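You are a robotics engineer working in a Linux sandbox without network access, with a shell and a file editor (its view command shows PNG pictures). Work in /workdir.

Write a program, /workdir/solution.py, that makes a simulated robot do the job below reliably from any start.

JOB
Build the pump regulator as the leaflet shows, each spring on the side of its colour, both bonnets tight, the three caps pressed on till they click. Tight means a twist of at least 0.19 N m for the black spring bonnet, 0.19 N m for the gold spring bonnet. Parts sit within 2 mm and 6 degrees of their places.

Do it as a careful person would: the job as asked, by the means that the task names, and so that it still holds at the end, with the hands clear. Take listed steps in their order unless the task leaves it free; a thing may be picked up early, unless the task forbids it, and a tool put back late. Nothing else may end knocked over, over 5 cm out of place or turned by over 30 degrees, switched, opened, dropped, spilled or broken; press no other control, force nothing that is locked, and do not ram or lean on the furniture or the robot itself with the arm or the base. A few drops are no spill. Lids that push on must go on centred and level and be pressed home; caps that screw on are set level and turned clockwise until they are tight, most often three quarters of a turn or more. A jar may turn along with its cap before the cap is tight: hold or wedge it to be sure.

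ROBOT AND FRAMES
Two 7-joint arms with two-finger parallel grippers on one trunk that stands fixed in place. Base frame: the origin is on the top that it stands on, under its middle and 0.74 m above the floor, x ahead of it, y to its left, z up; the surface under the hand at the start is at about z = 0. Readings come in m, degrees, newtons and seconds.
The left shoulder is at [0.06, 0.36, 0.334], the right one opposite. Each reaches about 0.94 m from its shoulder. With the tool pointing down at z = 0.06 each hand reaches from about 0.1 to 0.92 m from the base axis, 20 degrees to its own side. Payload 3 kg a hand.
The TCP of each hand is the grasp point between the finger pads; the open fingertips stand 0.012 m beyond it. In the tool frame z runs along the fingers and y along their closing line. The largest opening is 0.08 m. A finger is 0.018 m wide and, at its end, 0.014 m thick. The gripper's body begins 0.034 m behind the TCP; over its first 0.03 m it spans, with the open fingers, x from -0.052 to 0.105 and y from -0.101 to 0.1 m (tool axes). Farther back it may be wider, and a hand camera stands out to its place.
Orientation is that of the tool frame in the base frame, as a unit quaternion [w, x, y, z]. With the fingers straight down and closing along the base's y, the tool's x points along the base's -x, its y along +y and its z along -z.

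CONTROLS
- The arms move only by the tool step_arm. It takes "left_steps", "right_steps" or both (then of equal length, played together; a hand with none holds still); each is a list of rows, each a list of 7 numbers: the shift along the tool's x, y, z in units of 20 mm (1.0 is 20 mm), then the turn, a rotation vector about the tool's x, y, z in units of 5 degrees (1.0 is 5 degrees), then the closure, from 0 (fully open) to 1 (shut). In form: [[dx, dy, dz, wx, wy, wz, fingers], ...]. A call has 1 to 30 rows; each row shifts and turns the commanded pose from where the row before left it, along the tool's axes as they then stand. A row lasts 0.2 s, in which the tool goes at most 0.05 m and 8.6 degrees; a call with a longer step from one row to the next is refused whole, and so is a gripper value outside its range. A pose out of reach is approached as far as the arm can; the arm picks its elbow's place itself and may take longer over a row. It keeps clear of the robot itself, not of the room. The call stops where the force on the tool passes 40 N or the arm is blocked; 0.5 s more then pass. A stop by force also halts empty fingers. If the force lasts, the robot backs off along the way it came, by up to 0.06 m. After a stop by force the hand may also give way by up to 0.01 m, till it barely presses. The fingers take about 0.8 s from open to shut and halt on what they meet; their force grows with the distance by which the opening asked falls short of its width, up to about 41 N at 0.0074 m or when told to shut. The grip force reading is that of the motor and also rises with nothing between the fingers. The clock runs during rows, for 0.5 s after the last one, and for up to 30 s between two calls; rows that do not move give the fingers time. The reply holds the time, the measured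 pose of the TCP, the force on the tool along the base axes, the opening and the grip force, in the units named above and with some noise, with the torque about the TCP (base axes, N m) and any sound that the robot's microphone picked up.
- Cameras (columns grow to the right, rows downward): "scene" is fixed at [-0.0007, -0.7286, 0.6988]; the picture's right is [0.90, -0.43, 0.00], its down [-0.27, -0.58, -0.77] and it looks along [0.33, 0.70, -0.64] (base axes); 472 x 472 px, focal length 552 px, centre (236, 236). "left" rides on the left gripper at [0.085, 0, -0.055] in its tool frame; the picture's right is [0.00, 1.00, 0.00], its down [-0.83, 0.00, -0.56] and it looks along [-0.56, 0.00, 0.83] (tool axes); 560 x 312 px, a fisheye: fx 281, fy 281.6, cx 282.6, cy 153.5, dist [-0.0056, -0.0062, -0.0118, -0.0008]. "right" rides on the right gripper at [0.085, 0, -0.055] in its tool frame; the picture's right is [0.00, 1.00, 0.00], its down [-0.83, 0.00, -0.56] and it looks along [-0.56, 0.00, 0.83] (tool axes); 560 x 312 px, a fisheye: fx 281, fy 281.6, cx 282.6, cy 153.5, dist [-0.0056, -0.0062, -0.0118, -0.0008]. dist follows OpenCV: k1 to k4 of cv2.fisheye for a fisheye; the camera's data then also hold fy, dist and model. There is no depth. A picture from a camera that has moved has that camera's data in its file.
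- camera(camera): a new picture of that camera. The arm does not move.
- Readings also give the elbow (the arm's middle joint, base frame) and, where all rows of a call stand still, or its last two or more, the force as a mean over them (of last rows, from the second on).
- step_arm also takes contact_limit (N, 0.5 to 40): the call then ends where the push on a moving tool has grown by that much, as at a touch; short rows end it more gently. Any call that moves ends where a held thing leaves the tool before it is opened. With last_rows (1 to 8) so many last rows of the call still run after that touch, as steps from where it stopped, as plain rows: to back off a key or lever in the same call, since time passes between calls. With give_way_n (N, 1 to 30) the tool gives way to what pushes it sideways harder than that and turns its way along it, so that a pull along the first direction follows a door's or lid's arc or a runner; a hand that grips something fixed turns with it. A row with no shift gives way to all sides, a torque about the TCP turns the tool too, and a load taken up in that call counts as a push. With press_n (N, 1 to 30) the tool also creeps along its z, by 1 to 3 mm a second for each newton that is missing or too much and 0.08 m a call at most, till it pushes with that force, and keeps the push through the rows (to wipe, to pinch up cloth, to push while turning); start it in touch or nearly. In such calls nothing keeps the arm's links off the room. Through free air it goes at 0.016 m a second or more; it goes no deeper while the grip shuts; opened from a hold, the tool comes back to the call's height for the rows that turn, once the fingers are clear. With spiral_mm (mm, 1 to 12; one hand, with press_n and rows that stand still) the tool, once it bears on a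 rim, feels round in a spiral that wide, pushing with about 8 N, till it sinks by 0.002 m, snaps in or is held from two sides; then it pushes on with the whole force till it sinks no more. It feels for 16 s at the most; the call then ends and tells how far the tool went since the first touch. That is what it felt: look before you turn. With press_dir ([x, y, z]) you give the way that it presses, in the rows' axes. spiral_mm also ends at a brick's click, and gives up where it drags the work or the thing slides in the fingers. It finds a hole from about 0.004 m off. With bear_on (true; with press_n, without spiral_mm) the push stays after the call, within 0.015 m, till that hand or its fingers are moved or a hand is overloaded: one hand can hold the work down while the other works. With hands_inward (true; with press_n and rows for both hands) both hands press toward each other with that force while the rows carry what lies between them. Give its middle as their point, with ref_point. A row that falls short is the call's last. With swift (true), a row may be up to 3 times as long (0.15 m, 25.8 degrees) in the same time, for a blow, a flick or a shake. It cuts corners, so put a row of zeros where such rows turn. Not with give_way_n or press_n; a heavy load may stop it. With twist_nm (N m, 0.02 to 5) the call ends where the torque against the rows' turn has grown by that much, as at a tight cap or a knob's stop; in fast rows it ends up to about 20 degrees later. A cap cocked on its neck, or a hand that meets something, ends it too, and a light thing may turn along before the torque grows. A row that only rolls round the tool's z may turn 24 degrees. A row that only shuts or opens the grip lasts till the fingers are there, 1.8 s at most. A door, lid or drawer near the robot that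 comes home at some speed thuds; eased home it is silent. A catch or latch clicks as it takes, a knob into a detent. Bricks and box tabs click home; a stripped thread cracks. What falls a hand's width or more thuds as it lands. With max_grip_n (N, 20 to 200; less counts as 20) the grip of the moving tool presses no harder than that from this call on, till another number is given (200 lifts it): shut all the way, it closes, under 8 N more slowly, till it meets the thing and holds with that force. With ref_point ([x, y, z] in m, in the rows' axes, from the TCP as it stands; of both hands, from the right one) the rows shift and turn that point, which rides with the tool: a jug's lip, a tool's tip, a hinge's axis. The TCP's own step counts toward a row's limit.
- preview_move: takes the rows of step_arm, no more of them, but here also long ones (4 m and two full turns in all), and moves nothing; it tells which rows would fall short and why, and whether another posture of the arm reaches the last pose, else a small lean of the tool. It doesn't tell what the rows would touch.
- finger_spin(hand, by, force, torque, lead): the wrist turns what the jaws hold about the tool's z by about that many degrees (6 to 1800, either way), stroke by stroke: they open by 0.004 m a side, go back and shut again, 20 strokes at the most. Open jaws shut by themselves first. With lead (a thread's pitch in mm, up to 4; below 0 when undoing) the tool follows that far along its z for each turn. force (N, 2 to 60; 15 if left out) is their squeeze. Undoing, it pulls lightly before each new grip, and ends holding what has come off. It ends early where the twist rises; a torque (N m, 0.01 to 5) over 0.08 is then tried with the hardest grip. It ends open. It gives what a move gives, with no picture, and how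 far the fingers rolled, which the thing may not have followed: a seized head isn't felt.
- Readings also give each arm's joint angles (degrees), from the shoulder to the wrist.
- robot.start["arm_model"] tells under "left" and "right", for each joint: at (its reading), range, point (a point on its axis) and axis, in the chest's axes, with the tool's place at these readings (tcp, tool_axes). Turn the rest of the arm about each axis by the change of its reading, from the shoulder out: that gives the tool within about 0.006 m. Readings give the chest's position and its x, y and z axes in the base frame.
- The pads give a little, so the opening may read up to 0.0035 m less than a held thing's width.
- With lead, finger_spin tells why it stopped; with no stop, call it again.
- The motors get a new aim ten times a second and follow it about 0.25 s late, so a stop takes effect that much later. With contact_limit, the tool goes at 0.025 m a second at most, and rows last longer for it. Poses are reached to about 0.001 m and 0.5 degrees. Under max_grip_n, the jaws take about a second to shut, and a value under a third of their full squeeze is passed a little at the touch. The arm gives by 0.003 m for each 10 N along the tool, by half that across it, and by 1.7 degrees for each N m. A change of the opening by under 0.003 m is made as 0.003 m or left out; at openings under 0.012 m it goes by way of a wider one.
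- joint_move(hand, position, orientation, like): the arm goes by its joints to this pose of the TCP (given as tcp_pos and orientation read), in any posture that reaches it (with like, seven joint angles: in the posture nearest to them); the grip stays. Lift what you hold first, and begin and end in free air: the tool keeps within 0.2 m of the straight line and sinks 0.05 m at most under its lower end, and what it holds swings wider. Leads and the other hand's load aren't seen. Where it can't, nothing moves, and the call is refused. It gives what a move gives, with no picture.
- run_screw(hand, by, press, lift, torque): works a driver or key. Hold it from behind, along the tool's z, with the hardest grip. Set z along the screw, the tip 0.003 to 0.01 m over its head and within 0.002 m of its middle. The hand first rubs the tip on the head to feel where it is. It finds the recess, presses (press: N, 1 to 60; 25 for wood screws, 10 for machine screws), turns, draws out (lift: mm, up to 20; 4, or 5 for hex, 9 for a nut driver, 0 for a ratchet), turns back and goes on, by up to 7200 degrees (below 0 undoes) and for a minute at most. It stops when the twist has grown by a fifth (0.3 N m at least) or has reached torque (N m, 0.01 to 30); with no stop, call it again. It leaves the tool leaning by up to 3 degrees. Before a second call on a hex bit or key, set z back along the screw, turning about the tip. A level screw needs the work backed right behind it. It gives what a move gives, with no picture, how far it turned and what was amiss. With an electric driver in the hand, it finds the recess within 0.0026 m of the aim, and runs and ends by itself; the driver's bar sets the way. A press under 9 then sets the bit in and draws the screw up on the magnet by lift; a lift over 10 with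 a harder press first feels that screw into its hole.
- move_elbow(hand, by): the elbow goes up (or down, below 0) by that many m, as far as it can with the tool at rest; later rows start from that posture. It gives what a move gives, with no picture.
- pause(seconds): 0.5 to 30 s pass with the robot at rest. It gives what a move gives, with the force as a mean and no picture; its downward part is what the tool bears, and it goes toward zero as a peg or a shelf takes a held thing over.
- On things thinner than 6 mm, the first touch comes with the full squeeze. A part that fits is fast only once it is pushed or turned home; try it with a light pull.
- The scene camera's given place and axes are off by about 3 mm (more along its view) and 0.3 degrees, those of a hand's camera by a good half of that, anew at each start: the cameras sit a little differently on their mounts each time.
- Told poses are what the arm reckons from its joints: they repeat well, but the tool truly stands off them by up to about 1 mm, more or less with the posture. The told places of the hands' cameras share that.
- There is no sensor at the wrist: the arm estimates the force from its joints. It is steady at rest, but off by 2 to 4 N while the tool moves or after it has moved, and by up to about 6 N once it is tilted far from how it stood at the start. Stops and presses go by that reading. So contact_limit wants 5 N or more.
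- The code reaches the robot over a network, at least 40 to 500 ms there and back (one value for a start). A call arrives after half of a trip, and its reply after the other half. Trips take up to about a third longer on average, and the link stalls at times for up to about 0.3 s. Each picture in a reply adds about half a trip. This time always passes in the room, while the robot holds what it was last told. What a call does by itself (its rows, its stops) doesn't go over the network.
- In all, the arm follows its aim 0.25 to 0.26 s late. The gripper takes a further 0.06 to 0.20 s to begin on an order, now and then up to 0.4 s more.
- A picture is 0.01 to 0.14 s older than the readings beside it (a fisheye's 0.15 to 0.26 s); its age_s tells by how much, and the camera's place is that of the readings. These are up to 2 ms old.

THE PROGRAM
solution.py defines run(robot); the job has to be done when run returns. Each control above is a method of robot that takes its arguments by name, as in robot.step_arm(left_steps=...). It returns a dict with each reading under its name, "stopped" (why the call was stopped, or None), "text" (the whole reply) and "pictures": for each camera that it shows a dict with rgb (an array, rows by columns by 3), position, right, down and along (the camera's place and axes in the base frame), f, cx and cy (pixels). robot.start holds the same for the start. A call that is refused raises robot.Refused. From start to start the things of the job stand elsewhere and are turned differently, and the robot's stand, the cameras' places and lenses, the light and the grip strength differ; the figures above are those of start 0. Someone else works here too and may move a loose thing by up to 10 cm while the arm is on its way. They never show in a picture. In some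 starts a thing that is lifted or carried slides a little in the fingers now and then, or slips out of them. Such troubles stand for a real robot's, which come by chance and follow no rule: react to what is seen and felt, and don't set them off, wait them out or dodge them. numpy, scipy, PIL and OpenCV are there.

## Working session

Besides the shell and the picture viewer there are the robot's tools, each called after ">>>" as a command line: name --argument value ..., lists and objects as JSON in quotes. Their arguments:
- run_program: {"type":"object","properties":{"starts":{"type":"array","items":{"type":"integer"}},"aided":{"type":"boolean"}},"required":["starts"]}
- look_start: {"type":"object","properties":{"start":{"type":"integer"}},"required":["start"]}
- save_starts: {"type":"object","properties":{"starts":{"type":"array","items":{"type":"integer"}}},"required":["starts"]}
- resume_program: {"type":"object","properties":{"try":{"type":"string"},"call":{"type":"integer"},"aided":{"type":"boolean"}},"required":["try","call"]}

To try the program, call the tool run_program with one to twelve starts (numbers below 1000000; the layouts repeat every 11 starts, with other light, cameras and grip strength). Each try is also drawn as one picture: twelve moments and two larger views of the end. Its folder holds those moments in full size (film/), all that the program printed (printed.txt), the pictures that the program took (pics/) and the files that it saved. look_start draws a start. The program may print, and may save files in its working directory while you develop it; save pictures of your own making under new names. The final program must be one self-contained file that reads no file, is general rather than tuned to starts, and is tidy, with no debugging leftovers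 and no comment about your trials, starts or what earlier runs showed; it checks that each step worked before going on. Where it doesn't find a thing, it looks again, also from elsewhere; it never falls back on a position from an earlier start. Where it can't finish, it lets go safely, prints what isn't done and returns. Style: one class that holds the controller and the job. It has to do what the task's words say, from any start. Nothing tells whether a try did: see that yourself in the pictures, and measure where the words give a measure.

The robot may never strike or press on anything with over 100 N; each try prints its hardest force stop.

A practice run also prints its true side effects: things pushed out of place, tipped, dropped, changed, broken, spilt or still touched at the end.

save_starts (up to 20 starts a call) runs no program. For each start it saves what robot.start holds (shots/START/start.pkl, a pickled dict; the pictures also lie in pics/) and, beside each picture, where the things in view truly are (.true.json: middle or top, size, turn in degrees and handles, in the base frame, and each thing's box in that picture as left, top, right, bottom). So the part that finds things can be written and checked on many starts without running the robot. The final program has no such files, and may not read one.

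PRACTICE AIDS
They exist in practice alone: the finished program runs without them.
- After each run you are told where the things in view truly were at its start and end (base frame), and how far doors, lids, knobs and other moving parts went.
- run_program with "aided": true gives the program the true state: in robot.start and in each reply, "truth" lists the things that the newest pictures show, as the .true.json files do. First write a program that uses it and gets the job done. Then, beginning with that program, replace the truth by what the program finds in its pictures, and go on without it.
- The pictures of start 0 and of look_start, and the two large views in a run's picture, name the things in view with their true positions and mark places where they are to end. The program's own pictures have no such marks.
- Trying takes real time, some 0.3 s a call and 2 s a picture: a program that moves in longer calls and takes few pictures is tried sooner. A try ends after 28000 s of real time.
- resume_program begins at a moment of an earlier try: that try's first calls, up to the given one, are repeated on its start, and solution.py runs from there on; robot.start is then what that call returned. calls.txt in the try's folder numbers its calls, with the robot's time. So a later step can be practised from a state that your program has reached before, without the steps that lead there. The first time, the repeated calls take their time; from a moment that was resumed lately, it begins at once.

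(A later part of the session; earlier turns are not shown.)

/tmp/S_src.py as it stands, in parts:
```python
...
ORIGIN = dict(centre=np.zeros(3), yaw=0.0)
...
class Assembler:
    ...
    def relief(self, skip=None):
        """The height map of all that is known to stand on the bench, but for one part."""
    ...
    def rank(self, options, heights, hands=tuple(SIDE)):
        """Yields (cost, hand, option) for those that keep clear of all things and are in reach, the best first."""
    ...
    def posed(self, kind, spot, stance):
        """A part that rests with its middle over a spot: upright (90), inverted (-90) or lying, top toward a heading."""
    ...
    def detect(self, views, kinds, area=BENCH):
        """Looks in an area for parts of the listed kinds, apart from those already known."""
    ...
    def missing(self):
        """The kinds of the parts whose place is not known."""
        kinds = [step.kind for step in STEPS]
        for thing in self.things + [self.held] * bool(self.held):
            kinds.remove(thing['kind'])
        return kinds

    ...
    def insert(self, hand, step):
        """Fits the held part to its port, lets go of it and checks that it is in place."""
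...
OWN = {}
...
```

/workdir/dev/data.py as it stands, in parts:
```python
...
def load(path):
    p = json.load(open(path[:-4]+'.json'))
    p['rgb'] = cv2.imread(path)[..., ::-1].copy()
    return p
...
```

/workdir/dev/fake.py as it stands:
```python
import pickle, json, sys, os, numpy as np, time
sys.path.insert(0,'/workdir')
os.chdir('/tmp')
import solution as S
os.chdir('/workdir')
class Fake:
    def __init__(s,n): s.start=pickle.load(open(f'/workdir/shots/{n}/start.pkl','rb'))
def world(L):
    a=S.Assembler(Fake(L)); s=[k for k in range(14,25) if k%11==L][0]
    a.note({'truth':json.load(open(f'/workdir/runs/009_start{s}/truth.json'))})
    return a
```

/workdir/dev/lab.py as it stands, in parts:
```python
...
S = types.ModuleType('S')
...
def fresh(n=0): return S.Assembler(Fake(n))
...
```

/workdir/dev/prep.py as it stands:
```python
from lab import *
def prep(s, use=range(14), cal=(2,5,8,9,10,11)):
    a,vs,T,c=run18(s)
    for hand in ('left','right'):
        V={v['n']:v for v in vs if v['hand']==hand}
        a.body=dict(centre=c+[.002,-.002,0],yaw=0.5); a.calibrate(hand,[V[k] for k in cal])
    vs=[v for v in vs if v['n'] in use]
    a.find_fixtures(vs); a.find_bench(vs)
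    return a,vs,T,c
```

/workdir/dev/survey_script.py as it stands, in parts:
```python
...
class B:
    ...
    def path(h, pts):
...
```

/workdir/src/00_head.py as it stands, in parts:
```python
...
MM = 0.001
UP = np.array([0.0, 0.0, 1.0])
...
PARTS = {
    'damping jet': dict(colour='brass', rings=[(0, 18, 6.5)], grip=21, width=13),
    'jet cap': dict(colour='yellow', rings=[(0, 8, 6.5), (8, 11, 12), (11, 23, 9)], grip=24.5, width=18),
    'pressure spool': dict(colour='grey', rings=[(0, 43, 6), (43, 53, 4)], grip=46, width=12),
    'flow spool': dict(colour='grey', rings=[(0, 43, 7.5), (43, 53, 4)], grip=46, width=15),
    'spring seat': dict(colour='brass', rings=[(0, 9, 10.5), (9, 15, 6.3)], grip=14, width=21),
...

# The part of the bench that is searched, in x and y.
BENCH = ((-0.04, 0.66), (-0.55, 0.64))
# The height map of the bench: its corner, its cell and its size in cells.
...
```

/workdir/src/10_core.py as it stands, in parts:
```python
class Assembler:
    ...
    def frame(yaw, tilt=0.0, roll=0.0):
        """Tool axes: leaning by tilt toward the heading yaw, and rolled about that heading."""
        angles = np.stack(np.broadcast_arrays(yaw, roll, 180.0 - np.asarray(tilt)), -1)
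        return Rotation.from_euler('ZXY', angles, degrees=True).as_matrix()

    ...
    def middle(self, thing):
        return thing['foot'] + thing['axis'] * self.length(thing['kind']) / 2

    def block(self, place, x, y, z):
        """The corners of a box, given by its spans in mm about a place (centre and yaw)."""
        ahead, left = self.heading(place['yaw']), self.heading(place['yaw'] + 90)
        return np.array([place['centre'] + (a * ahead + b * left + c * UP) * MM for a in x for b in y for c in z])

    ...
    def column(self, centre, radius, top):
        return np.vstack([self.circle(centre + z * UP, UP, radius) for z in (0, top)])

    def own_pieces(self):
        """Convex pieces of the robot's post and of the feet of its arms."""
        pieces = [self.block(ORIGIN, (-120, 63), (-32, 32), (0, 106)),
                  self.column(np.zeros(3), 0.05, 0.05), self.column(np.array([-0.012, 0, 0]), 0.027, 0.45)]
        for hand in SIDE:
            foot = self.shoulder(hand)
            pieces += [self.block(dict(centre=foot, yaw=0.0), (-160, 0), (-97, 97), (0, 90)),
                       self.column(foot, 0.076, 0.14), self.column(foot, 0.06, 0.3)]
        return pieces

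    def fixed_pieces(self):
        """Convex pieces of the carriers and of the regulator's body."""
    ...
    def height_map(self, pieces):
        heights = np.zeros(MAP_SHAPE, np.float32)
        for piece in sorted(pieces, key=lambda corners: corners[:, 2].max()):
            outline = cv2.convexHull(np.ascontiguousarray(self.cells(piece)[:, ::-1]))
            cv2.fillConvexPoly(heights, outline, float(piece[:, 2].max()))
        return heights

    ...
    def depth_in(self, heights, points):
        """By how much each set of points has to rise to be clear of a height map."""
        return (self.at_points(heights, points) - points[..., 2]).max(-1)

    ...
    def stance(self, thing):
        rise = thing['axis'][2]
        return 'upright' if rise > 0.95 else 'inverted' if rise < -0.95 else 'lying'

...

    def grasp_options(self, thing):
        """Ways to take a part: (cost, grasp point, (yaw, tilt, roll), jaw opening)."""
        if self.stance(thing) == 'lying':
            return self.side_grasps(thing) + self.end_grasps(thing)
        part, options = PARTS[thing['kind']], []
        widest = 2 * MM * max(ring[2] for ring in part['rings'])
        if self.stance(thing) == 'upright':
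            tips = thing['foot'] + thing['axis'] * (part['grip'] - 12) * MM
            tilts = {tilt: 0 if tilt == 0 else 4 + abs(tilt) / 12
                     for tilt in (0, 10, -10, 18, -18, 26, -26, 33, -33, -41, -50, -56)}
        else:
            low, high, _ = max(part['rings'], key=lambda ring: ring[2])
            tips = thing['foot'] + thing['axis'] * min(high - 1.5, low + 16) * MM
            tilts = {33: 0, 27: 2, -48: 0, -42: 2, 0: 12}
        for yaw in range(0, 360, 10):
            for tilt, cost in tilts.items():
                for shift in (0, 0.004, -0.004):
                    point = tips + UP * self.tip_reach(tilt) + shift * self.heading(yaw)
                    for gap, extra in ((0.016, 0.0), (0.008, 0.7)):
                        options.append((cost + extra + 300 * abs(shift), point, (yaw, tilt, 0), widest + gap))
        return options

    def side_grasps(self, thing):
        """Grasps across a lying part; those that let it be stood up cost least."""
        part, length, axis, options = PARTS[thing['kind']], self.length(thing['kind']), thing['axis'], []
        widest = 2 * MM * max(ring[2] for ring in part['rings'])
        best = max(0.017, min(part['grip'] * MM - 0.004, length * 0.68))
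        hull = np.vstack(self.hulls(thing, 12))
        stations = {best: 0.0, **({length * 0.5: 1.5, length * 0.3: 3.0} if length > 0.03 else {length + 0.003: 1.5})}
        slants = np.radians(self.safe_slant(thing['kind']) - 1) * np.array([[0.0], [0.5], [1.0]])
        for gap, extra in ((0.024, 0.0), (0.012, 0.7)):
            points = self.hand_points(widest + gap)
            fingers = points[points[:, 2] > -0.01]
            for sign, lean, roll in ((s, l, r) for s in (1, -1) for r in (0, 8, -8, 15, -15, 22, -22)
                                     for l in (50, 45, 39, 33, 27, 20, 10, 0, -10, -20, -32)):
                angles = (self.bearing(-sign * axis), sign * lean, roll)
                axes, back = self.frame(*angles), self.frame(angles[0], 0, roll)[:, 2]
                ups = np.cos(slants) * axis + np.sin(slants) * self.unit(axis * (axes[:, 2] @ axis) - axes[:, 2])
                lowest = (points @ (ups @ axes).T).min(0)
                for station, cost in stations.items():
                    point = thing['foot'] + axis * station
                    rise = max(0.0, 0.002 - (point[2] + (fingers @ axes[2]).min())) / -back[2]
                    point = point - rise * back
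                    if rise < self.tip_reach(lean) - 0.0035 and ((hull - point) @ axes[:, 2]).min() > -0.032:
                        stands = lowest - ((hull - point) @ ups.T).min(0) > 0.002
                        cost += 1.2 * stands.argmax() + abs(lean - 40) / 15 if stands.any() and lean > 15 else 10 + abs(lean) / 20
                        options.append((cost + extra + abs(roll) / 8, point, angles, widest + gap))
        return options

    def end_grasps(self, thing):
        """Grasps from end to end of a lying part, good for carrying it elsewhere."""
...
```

View /tmp/a.png

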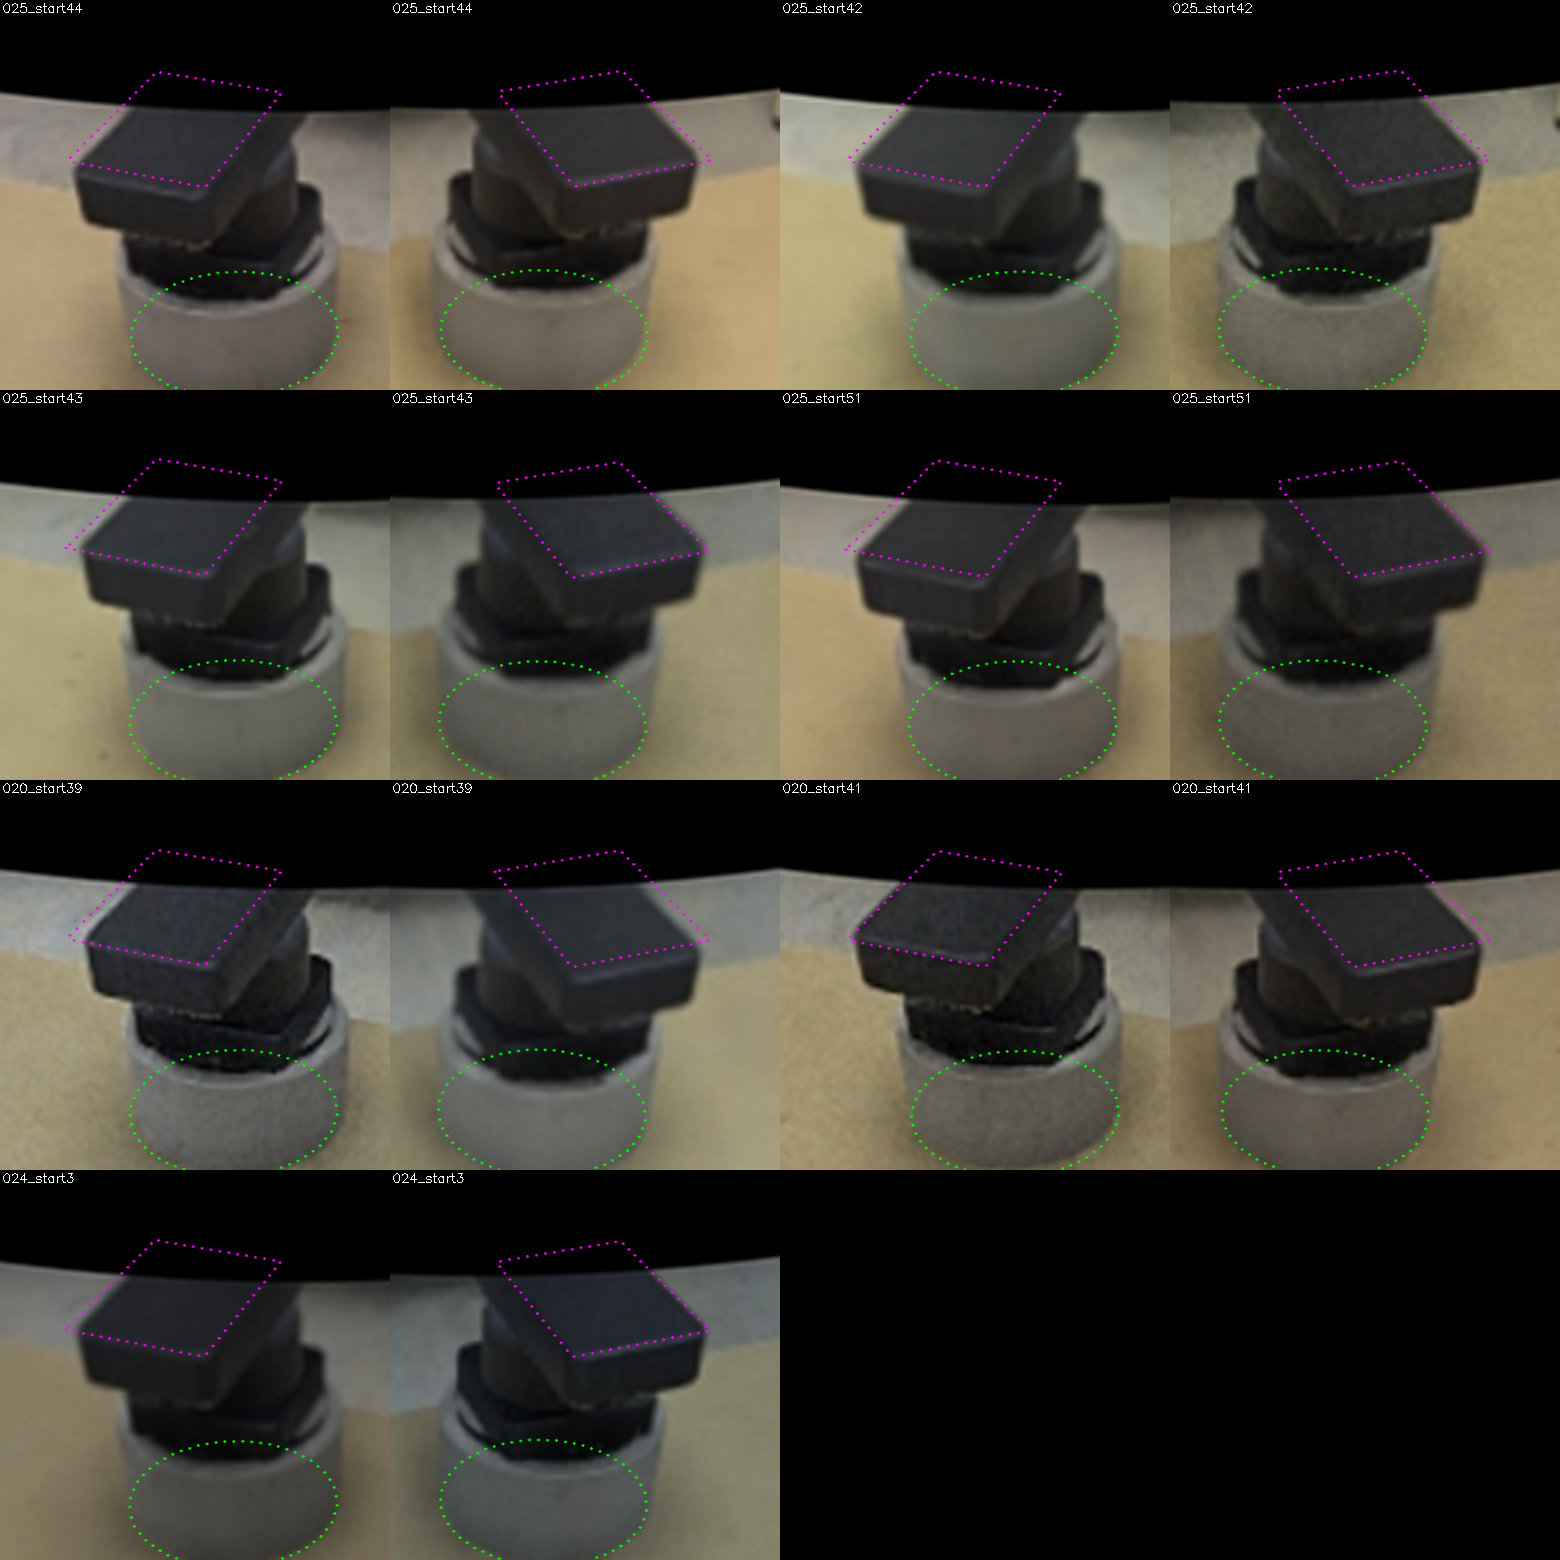

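```bash
cd /workdir && cat dev/data.py; ls dev; sed -i 's/self.block(ORIGIN, (-120, 63), (-32, 32), (0, 106))/self.block(ORIGIN, (-120, 73), (-26, 26), (0, 108))/' src/10_core.py; cat dev/t_detect.py
```

```text
import glob, json, pickle, numpy as np, cv2, os
def load(path):
    p = json.load(open(path[:-4]+'.json'))
    p['rgb'] = cv2.imread(path)[..., ::-1].copy()
    return p
def surveys():
    out = {}
    for d in sorted(glob.glob('/workdir/runs/009_start*')):
        s = int(d.split('start')[1])
        pics = [(f.split('_')[-1][:-4], load(f)) for f in sorted(glob.glob(d+'/pics/*.png')) if '/000_' not in f]
        out[s] = (pics, json.load(open(d+'/truth.json')))
    for d in sorted(glob.glob('/workdir/runs/012_start*')) + ['/workdir/runs/014_start10']:
        s = int(d.split('start')[1]); ps = [pickle.load(open(f, 'rb')) for f in sorted(glob.glob(d+'/s00[1-8]_survey.pkl'))]
        T = {}
        for p in ps:
            for t in p['truth']: T[t['name'], tuple(np.round(t['centre'], 2))] = t
        out[s] = ([(p['hand'], p['pic']) for p in ps], list(T.values()))
    return out
def seq(run, n):
    return pickle.load(open(glob.glob(f'/workdir/runs/{run}/s{n:03d}_*.pkl')[0], 'rb'))
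base.py
cal.py
cam.py
data.py
fake.py
kin.py
lab.py
lay.py
lg.sh
mont.py
pm.py
prep.py
ranks.py
survey_script.py
sv.py
t_cue.py
t_detect.py
t_flip.py
t_grey.py
t_grey2.py
t_shown.py
t_slide.py
t_stand.py
t_tri.py
import sys; sys.path.insert(0,'/workdir/dev')
from prep import *
out=[]
S.log=lambda *a: out.append(a)
KINDS=list(S.PARTS)+['spring seat','spring guide']
use=eval(sys.argv[1]); only=[int(x) for x in sys.argv[2:]]
for s in only or range(25,36):
    a,vs,T,c=prep(s,use); out.clear(); t=time.time()
    F=a.detect(vs,KINDS); errs=[]; bad=[]
    for f in F:
        c=[x for x in T if x['name']==f['kind']]
        if not c: bad.append(('no truth',f['kind'])); continue
        x=min(c,key=lambda x:np.linalg.norm(a.middle(f)-x['centre'])); e=np.linalg.norm(a.middle(f)-x['centre'])*1000
        ax=UP if x['tilt']<20 else -a.heading(x['yaw']); ang=np.degrees(np.arccos(np.clip(ax@f['axis'],-1,1)))
        errs.append(e)
        if e>3.5 or ang>5: bad.append((f['kind'],a.stance(f),round(e),round(ang),a.middle(f).round(3)))
    miss=list(KINDS)
    for f in F: miss.remove(f['kind'])
    print(s,'err',np.round(np.median(errs),1),'minfit',round(min(f.get('fit',1) for f in F),2),'minseen',round(min(f.get('seen',1) for f in F),2),'miss',miss,'bad',bad,round(time.time()-t,1),[np.sort(o[2])[-2:] for o in out if o[0]=='   holes'])
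    if only:
        for o in out: print(*[str(x).replace('np.float64','') for x in o])
```

```bash
cd /workdir && cat dev/prep.py dev/ranks.py dev/lay.py
```

```text
from lab import *
def prep(s, use=range(14), cal=(2,5,8,9,10,11)):
    a,vs,T,c=run18(s)
    for hand in ('left','right'):
        V={v['n']:v for v in vs if v['hand']==hand}
        a.body=dict(centre=c+[.002,-.002,0],yaw=0.5); a.calibrate(hand,[V[k] for k in cal])
    vs=[v for v in vs if v['n'] in use]
    a.find_fixtures(vs); a.find_bench(vs)
    return a,vs,T,c
import sys,itertools; sys.path.insert(0,'dev')
from fake import *
ORDER=['damping jet','jet cap','pressure spool','flow spool','spring seat','red regulator spring','green regulator spring','spring guide','black spring bonnet','gold spring bonnet','red tamper cap','green tamper cap']
for L in range(11):
    a=world(L); out=[]
    t0=time.time()
    todo=sorted(a.things,key=lambda t:ORDER.index(t['kind']))
    for t in todo:
        r=list(itertools.islice(a.rank(a.grasp_options(t),a.relief(t)),1))
        if not r:
            keep=a.things; a.things=[t]; r=list(itertools.islice(a.rank(a.grasp_options(t),a.relief(t)),1)); a.things=keep
            out.append(f"\n     {t['kind']}: {'BLOCKED' if r else 'NONE'} {a.middle(t)} body {a.body['centre'][1]:.2f}\n")
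        elif r[0][0]>10: out.append(f"{t['kind']}: {r[0][0]:.1f} {r[0][1][0]} {np.round(r[0][2][2])};")
        a.things=[x for x in a.things if x is not t]
    print(L,round(time.time()-t0,1),*out)
import json,cv2,numpy as np,sys
sys.path.insert(0,'dev')
ims=[]
for L in range(11):
    s=[k for k in range(14,25) if k%11==L][0]
    T=json.load(open(f'runs/009_start{s}/truth.json'))
    im=np.full((330,560,3),255,np.uint8)
    def P(x,y): return (int(280-y*480),int(310-x*480))
    for y in(.36,-.36): cv2.rectangle(im,P(.132,y+.095),P(-.1,y-.095),(150,150,150),1)
    cv2.circle(im,P(0,0),24,(100,100,100),1)
    for t in T:
        c=t['centre']; n=t['name']
        if abs(c[1])>.6: continue
        col=(0,0,255) if 'red' in n else (0,150,0) if 'green' in n else (0,180,220) if 'jet' in n or 'gold' in n or 'seat' in n else (80,80,80)
        if 'carrier' in n or 'leaflet' in n or 'bonnet' in n:
            a=np.radians(t['yaw']); u=np.array([np.cos(a),np.sin(a)]); v=np.array([-u[1],u[0]])
            l,w=(t['size'][0],t['size'][1]) if 'bonnet' not in n else (.084,t['size'][0])
            cv2.polylines(im,[np.array([P(*(c[:2]+i*l/2*u+j*w/2*v)) for i,j in((1,1),(1,-1),(-1,-1),(-1,1))])],True,col,1)
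            if 'bonnet' in n: cv2.circle(im,P(*(c[:2]+.042*u)),2,col,-1)
        else:
            cv2.circle(im,P(*c[:2]),int(t['size'][0]*240+.5),col,-1)
            cv2.putText(im,{'pressure spool':'ps','flow spool':'fs','spring seat':'st','spring guide':'gd','damping jet':'j','jet cap':'jc'}.get(n,n.split()[-1][:3]),(P(*c[:2])[0]+6,P(*c[:2])[1]+3),0,.35,(0,0,0),1)
    cv2.putText(im,f'L{L}',(5,20),0,.7,(0,0,0),2); cv2.rectangle(im,(0,0),(559,329),(0,0,0),1)
    ims.append(im)
ims.append(np.full_like(im,255))
cv2.imwrite('/tmp/a.png',np.vstack([np.hstack(ims[i:i+3]) for i in range(0,12,3)]))
```

```bash
cd /workdir && cat dev/fake.py; python3 - <<'E'
s=open('/workdir/src/10_core.py').read()
old=s[s.index("    def grasp_options(self, thing):"):s.index("    def side_grasps(self, thing):")]
new='''    def grasp_options(self, thing):
        """Ways to take a part: (cost, grasp point, (yaw, tilt, roll), jaw opening); dearer if it is then hidden."""
        lying = self.stance(thing) == 'lying'
        options = self.side_grasps(thing) + self.end_grasps(thing) if lying else self.top_grasps(thing)
        eyes = np.array([option[1] for option in options]) + 0.03 * UP
        eyes += self.frame(*np.transpose([option[2] for option in options])) @ EYE
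        sights = np.linspace(self.middle(thing), eyes, 20, axis=1)[:, 3:]
        hidden = self.depth_in(np.maximum(self.height_map(self.fixed_pieces()), self.own), sights) > 0
        return [(cost + 4 * blind, *rest) for blind, (cost, *rest) in zip(hidden, options)]

    def top_grasps(self, thing):
        """Grasps of a standing part; one that stands on its head is taken aslant, so that it can be laid down."""
        part, options = PARTS[thing['kind']], []
'''+old[old.index("        widest = 2 * MM"):]
s=s.replace(old,new)
open('/workdir/src/10_core.py','w').write(s)
s=open('/workdir/src/00_head.py').read()
s=s.replace('''
# The part of the bench''','''# The place of a hand's camera in the tool frame.
EYE = np.array([0.085, 0.0, -0.055])

# The part of the bench''')
open('/workdir/src/00_head.py','w').write(s)
E
python3 dev/ranks.py
```

```text
import pickle, json, sys, os, numpy as np, time
sys.path.insert(0,'/workdir')
os.chdir('/tmp')
import solution as S
os.chdir('/workdir')
class Fake:
    def __init__(s,n): s.start=pickle.load(open(f'/workdir/shots/{n}/start.pkl','rb'))
def world(L):
    a=S.Assembler(Fake(L)); s=[k for k in range(14,25) if k%11==L][0]
    a.note({'truth':json.load(open(f'/workdir/runs/009_start{s}/truth.json'))})
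    return a
0 0.0
1 0.0
2 0.0
3 0.0
4 0.0
5 0.0
6 0.0
7 0.0
8 0.0
9 0.0
10 0.0
```

```bash
cd /workdir && cat > dev/mkworlds.py <<'E'
import sys; sys.path.insert(0,'/workdir/dev')
from prep import *
S.log=lambda *a: None
W={}
for s in range(25,36):
    a,vs,T,c=prep(s)
    a.things=a.detect(vs,a.missing())
    W[s%11]={k:getattr(a,k) for k in ('things','body','carriers','leaflet','bench')}
    print(s,len(a.things),flush=True)
pickle.dump(W,open('/workdir/dev/worlds.pkl','wb'))
E
cat > dev/ranks.py <<'E'
import sys,itertools; sys.path.insert(0,'/workdir/dev')
from lab import *
ORDER=[s.kind for s in S.STEPS]
W=pickle.load(open('/workdir/dev/worlds.pkl','rb'))
def world(L):
    a=fresh(L); a.__dict__.update(pickle.loads(pickle.dumps(W[L]))); return a
if __name__=='__main__':
  for L in range(11):
    a=world(L); out=[]
    t0=time.time()
    todo=sorted(a.things,key=lambda t:ORDER.index(t['kind']))
    for t in todo:
        r=list(itertools.islice(a.rank(a.grasp_options(t),a.relief(t)),1))
        if not r:
            keep=a.things; a.things=[t]; r=list(itertools.islice(a.rank(a.grasp_options(t),a.relief(t)),1)); a.things=keep
            out.append(f"\n     {t['kind']}: {'BLOCKED' if r else 'NONE'} {a.middle(t)} body {a.body['centre'][1]:.2f}")
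        elif r[0][0]>9 or np.linalg.norm(t['foot'])<0.13: out.append(f"\n     {t['kind']} {a.middle(t)[:2].round(3)}: {r[0][0]:.1f} {r[0][1][0]} {np.round(r[0][2][2])} own {r[0][2][0]:.1f} {S.OWN[r[0][1],id(r[0][2])]};".replace('np.float64',''))
        a.things=[x for x in a.things if x is not t]
    print(L,round(time.time()-t0,1),*out)
E
python3 dev/mkworlds.py | tr '\n' ';'; python3 dev/ranks.py
```

```text
25 14;26 14;27 14;28 14;29 14;30 14;31 14;32 14;33 13;34 14;35 14;0 5.6 
     spring guide [ 0.38  -0.009]: 10.9 l [0 0 0] own 4.0 ((0.016), (0.0), 35); 
     gold spring bonnet [0.206 0.022]: 12.6 r [-12. -27.  -8.] own 5.8 ((0.016), (0.0), 31); 
     green tamper cap [ 0.257 -0.074]: 13.6 l [180 -18   0] own 6.7 ((0.016), (0.0), 31);
1 6.0 
     spring seat [0.088 0.245]: 13.6 r [130  33   0] own 6.8 ((0.004), (0.0), 31); 
     black spring bonnet [ 0.488 -0.313]: 12.6 l [-33.  20.  15.] own 7.4 ((0.016), (0.0), 27); 
     gold spring bonnet [ 0.245 -0.015]: 18.3 l [-192.    0.    0.] own 13.0 ((0.016), (0.0), 20);
2 9.1 
     damping jet [0.263 0.041]: 12.1 r [180   0   0] own 1.2 ((0.016), (0.0), 27); 
     jet cap [0.132 0.244]: 10.7 r [160  18   0] own 5.5 ((0.007), (0.0), 58); 
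     green regulator spring [0.198 0.535]: 11.4 l [ 50 -33   0] own 6.8 ((0.016), (0.0), 9); 
     spring guide [0.382 0.195]: 10.9 r [0 0 0] own 4.0 ((0.016), (0.0), 56); 
     red tamper cap [0.022 0.205]: 11.6 r [130  26   0] own 6.2 ((0.007), (0.009), 27); 
     green tamper cap [0.256 0.193]: 11.9 r [180 -18   0] own 6.7 ((0.016), (0.0), 52);
3 6.5 
     jet cap [0.116 0.007]: 11.9 r [200  33   0] own 6.8 ((0.007), (0.0), 28); 
     gold spring bonnet [0.092 0.179]: 12.5 r [ 79. -20.  15.] own 5.6 ((0.004), (0.0), 60);
4 6.8 
     spring guide [0.267 0.166]: 12.6 r [ 0 18  0] own 5.5 ((0.016), (0.0), 20); 
     black spring bonnet [ 0.34  -0.022]: 14.2 l [-7. 20. 15.] own 3.2 ((0.016), (0.0), 23); 
     red tamper cap [0.306 0.253]: 14.8 r [ 90 -33   0] own 8.0 ((0.016), (0.0), 30);
5 6.3 
     jet cap [0.39  0.004]: 9.2 l [  0 -10   0] own 4.8 ((0.016), (0.0), 39); 
     spring seat [ 0.019 -0.115]: 8.8 l [90  0  0] own 1.2 ((0.007), (0.065), 33); 
     spring guide [0.128 0.033]: 10.4 r [240  10   0] own 4.8 ((0.007), (0.012), 24); 
     green tamper cap [ 0.319 -0.093]: 12.9 l [270 -10   0] own 6.0 ((0.016), (0.0), 49);
6 10.0 
     damping jet [0.241 0.151]: 13.6 r [140 -33   0] own 6.8 ((0.016), (0.0), 58); 
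     spring guide [0.289 0.502]: 10.4 l [210  18   0] own 5.5 ((0.016), (0.0), 7); 
     gold spring bonnet [0.401 0.099]: 18.2 r [-23.   0.   0.] own 13.0 ((0.016), (0.0), 42); 
     green tamper cap [0.104 0.005]: 14.3 r [ 10 -41   0] own 7.4 ((0.004), (0.0), 28);
7 8.1 
     damping jet [0.316 0.008]: 14.8 l [280 -33   0] own 8.0 ((0.016), (0.0), 48); 
     jet cap [0.146 0.434]: 15.6 l [ 40 -56   0] own 8.7 ((0.011), (0.0), 5); 
     spring seat [0.241 0.084]: 9.8 r [170 -18   0] own 5.5 ((0.016), (0.0), 34); 
     green regulator spring [0.261 0.175]: 10.4 r [180   0   0] own 5.2 ((0.016), (0.0), 51);
8 7.7 
     spring seat [0.398 0.054]: 13.1 l [340 -18   0] own 6.2 ((0.016), (0.0), 41); 
     black spring bonnet [0.399 0.135]: 9.1 r [ 76. -45. -15.] own 2.2 ((0.016), (0.0), 34); 
     gold spring bonnet [0.237 0.007]: 18.4 r [-15.   0.   0.] own 13.0 ((0.016), (0.0), 18);
9 5.9 
     damping jet [ 0.379 -0.05 ]: 12.4 l [180  18   0] own 5.5 ((0.016), (0.0), 50); 
     spring guide [0.31  0.058]: 10.9 r [70  0  0] own 0.0 ((0.016), (0.0), 34);
10 7.4 
     green regulator spring [0.279 0.477]: 11.4 l [180  26   0] own 6.2 ((0.016), (0.0), 7); 
     spring guide [0.38  0.092]: 10.9 r [0 0 0] own 4.0 ((0.016), (0.0), 48); 
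     black spring bonnet [ 0.391 -0.034]: 13.6 l [-83.  20.   8.] own 6.5 ((0.016), (0.0), 19);
```

```bash
cd /workdir && python3 dev/t_detect.py "range(14)" 33 | cut -c1-250 | grep -E "^33|brass"; python3 dev/t_detect.py "range(12)" 33 | cut -c1-250 | grep -E "^33|brass"; grep -E "blob brass" runs/025_start44/log.txt | head -5 | cut -c1-200
```

```text
33 err 1.0 minfit 0.71 minseen 0.57 miss ['damping jet'] bad [('black spring bonnet', 'lying', 1, 47, array([ 0.28 , -0.266,  0.017]))] 32.9 [array([0.34, 0.58]), array([0.32, 0.36])]
   blob brass [0.202 0.02  0.   ] 0.97 [('gold spring bonnet', 'lying', 28737, (0.95), (0.57), 0.43), ('gold spring bonnet', 'lying', 25114, (0.91), (0.8), 0.5)]
   blob brass [ 0.068 -0.116  0.   ] 0.91 [('spring seat', 'upright', 2388, (0.87), (0.7), 0.7), ('spring seat', 'inverted', 2110, (0.77), (0.69), 0.47), ('spring seat', 'lying', 2091, (0.77), (0.69), 0.53), ('damping jet', 'lying', 1932, (0.96), (0.
   blob brass [ 0.384 -0.432  0.   ] 0.89 [('spring seat', 'upright', 3345, (0.84), (0.81), 0.71), ('spring seat', 'inverted', 2842, (0.69), (0.82), 0.48), ('spring seat', 'lying', 2810, (0.71), (0.81), 0.46), ('damping jet', 'lying', 2755, (0.97), (
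   blob brass [ 0.09  -0.012  0.   ] 0.52 [('damping jet', 'upright', 379, (0.56), (0.26), 0.74)]
33 err 0.8 minfit 0.71 minseen 0.57 miss ['damping jet'] bad [('black spring bonnet', 'lying', 1, 47, array([ 0.28 , -0.266,  0.017]))] 24.7 [array([0.34, 0.57]), array([0.33, 0.36])]
   blob brass [0.202 0.02  0.   ] 0.97 [('gold spring bonnet', 'lying', 28737, (0.95), (0.57), 0.52), ('gold spring bonnet', 'lying', 25114, (0.91), (0.8), 0.55)]
   blob brass [ 0.068 -0.116  0.   ] 0.91 [('spring seat', 'upright', 2388, (0.87), (0.7), 0.73), ('spring seat', 'inverted', 2110, (0.77), (0.69), 0.54), ('spring seat', 'lying', 2091, (0.77), (0.69), 0.55), ('damping jet', 'lying', 1932, (0.96), (0
   blob brass [ 0.384 -0.432  0.   ] 0.89 [('spring seat', 'upright', 3345, (0.84), (0.81), 0.71), ('spring seat', 'inverted', 2842, (0.69), (0.82), 0.46), ('spring seat', 'lying', 2810, (0.71), (0.81), 0.42), ('damping jet', 'lying', 2755, (0.97), (
   blob brass [ 0.09  -0.012  0.   ] 0.52 [('damping jet', 'upright', 379, (0.56), (0.26), 0.75)]
   blob brass [0.2   0.024 0.   ] 0.97 [('gold spring bonnet', 'lying', 28708, np.float64(0.94), np.float64(0.58), 0.54), ('gold spring bonnet', 'lying', 27439, np.float64(0.89), np.float64(0.59), 0.5
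   blob brass [ 0.068 -0.114  0.   ] 0.9 [('spring seat', 'upright', 2380, np.float64(0.88), np.float64(0.7), 0.73), ('spring seat', 'inverted', 1972, np.float64(0.72), np.float64(0.7), 0.54), ('sprin
   blob brass [ 0.384 -0.432  0.   ] 0.89 [('spring seat', 'upright', 3517, np.float64(0.87), np.float64(0.83), 0.74), ('spring seat', 'inverted', 2955, np.float64(0.71), np.float64(0.83), 0.44), ('sp
   blob brass [ 0.088 -0.01   0.   ] 0.68 [('damping jet', 'upright', 1089, np.float64(0.77), np.float64(0.39), 0.74)]
   blob brass [ 0.0877 -0.0104  0.    ] 0.7 [('damping jet', 'upright', 694, np.float64(0.9), np.float64(0.64), 0.53)]
```

```bash
cd /workdir && python3 - <<'E'
s=open('/workdir/src/10_core.py').read()
s=s.replace('''        pieces = [self.block(ORIGIN, (-120, 73), (-26, 26), (0, 108)),
                  self.column(np.zeros(3), 0.05, 0.05), self.column(np.array([-0.012, 0, 0]), 0.027, 0.45)]
''','''        pieces = [self.block(ORIGIN, (-120, 73), (-26, 26), (89, 108)), self.column(np.zeros(3), 0.05, 0.05),
                  self.column(np.zeros(3), 0.04, 0.09), self.column(np.array([-0.012, 0, 0]), 0.027, 0.45)]
''')
open('/workdir/src/10_core.py','w').write(s)
E
python3 dev/t_detect.py "range(12)" 33 | cut -c1-150 | grep -E "^33|brass"; cat > /tmp/t.py <<'E'
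import sys,itertools; sys.path.insert(0,'/workdir/dev')
from ranks import *
a=world(0)
for x,y in ((0.087,-0.01),(0.085,-0.01),(0.089,-0.01),(0.087,-0.012)):
    t=a.posed('damping jet',np.array([x,y,0]),'upright')
    print(x,y)
    for r in itertools.islice(a.rank(a.grasp_options(t),a.relief(t)),5):
        print(f"   {r[0]:.1f} {r[1]} {r[2][1]} {np.round(r[2][2])} {r[2][3]:.3f} own {r[2][0]:.1f} {S.OWN[r[1],id(r[2])]}".replace('np.float64',''))
E
python3 /tmp/t.py
```

```text
33 err 0.9 minfit 0.71 minseen 0.57 miss [] bad [('black spring bonnet', 'lying', 1, 47, array([ 0.28 , -0.266,  0.017]))] 31.1 [array([0.34, 0.57]), 
   blob brass [0.202 0.02  0.   ] 0.97 [('gold spring bonnet', 'lying', 28737, (0.95), (0.57), 0.52), ('gold spring bonnet', 'lying', 25114, (0.91), (
   blob brass [ 0.068 -0.116  0.   ] 0.91 [('spring seat', 'upright', 2388, (0.87), (0.7), 0.73), ('spring seat', 'inverted', 2110, (0.77), (0.69), 0.
   blob brass [ 0.384 -0.432  0.   ] 0.89 [('spring seat', 'upright', 3345, (0.84), (0.81), 0.71), ('spring seat', 'inverted', 2842, (0.69), (0.82), 0
   blob brass [ 0.086 -0.01   0.   ] 0.74 [('damping jet', 'upright', 1827, (0.86), (0.77), 0.75), ('damping jet', 'lying', 1436, (0.71), (0.8), 0.62)
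0.087 -0.01
0.085 -0.01
0.089 -0.01
0.087 -0.012
```

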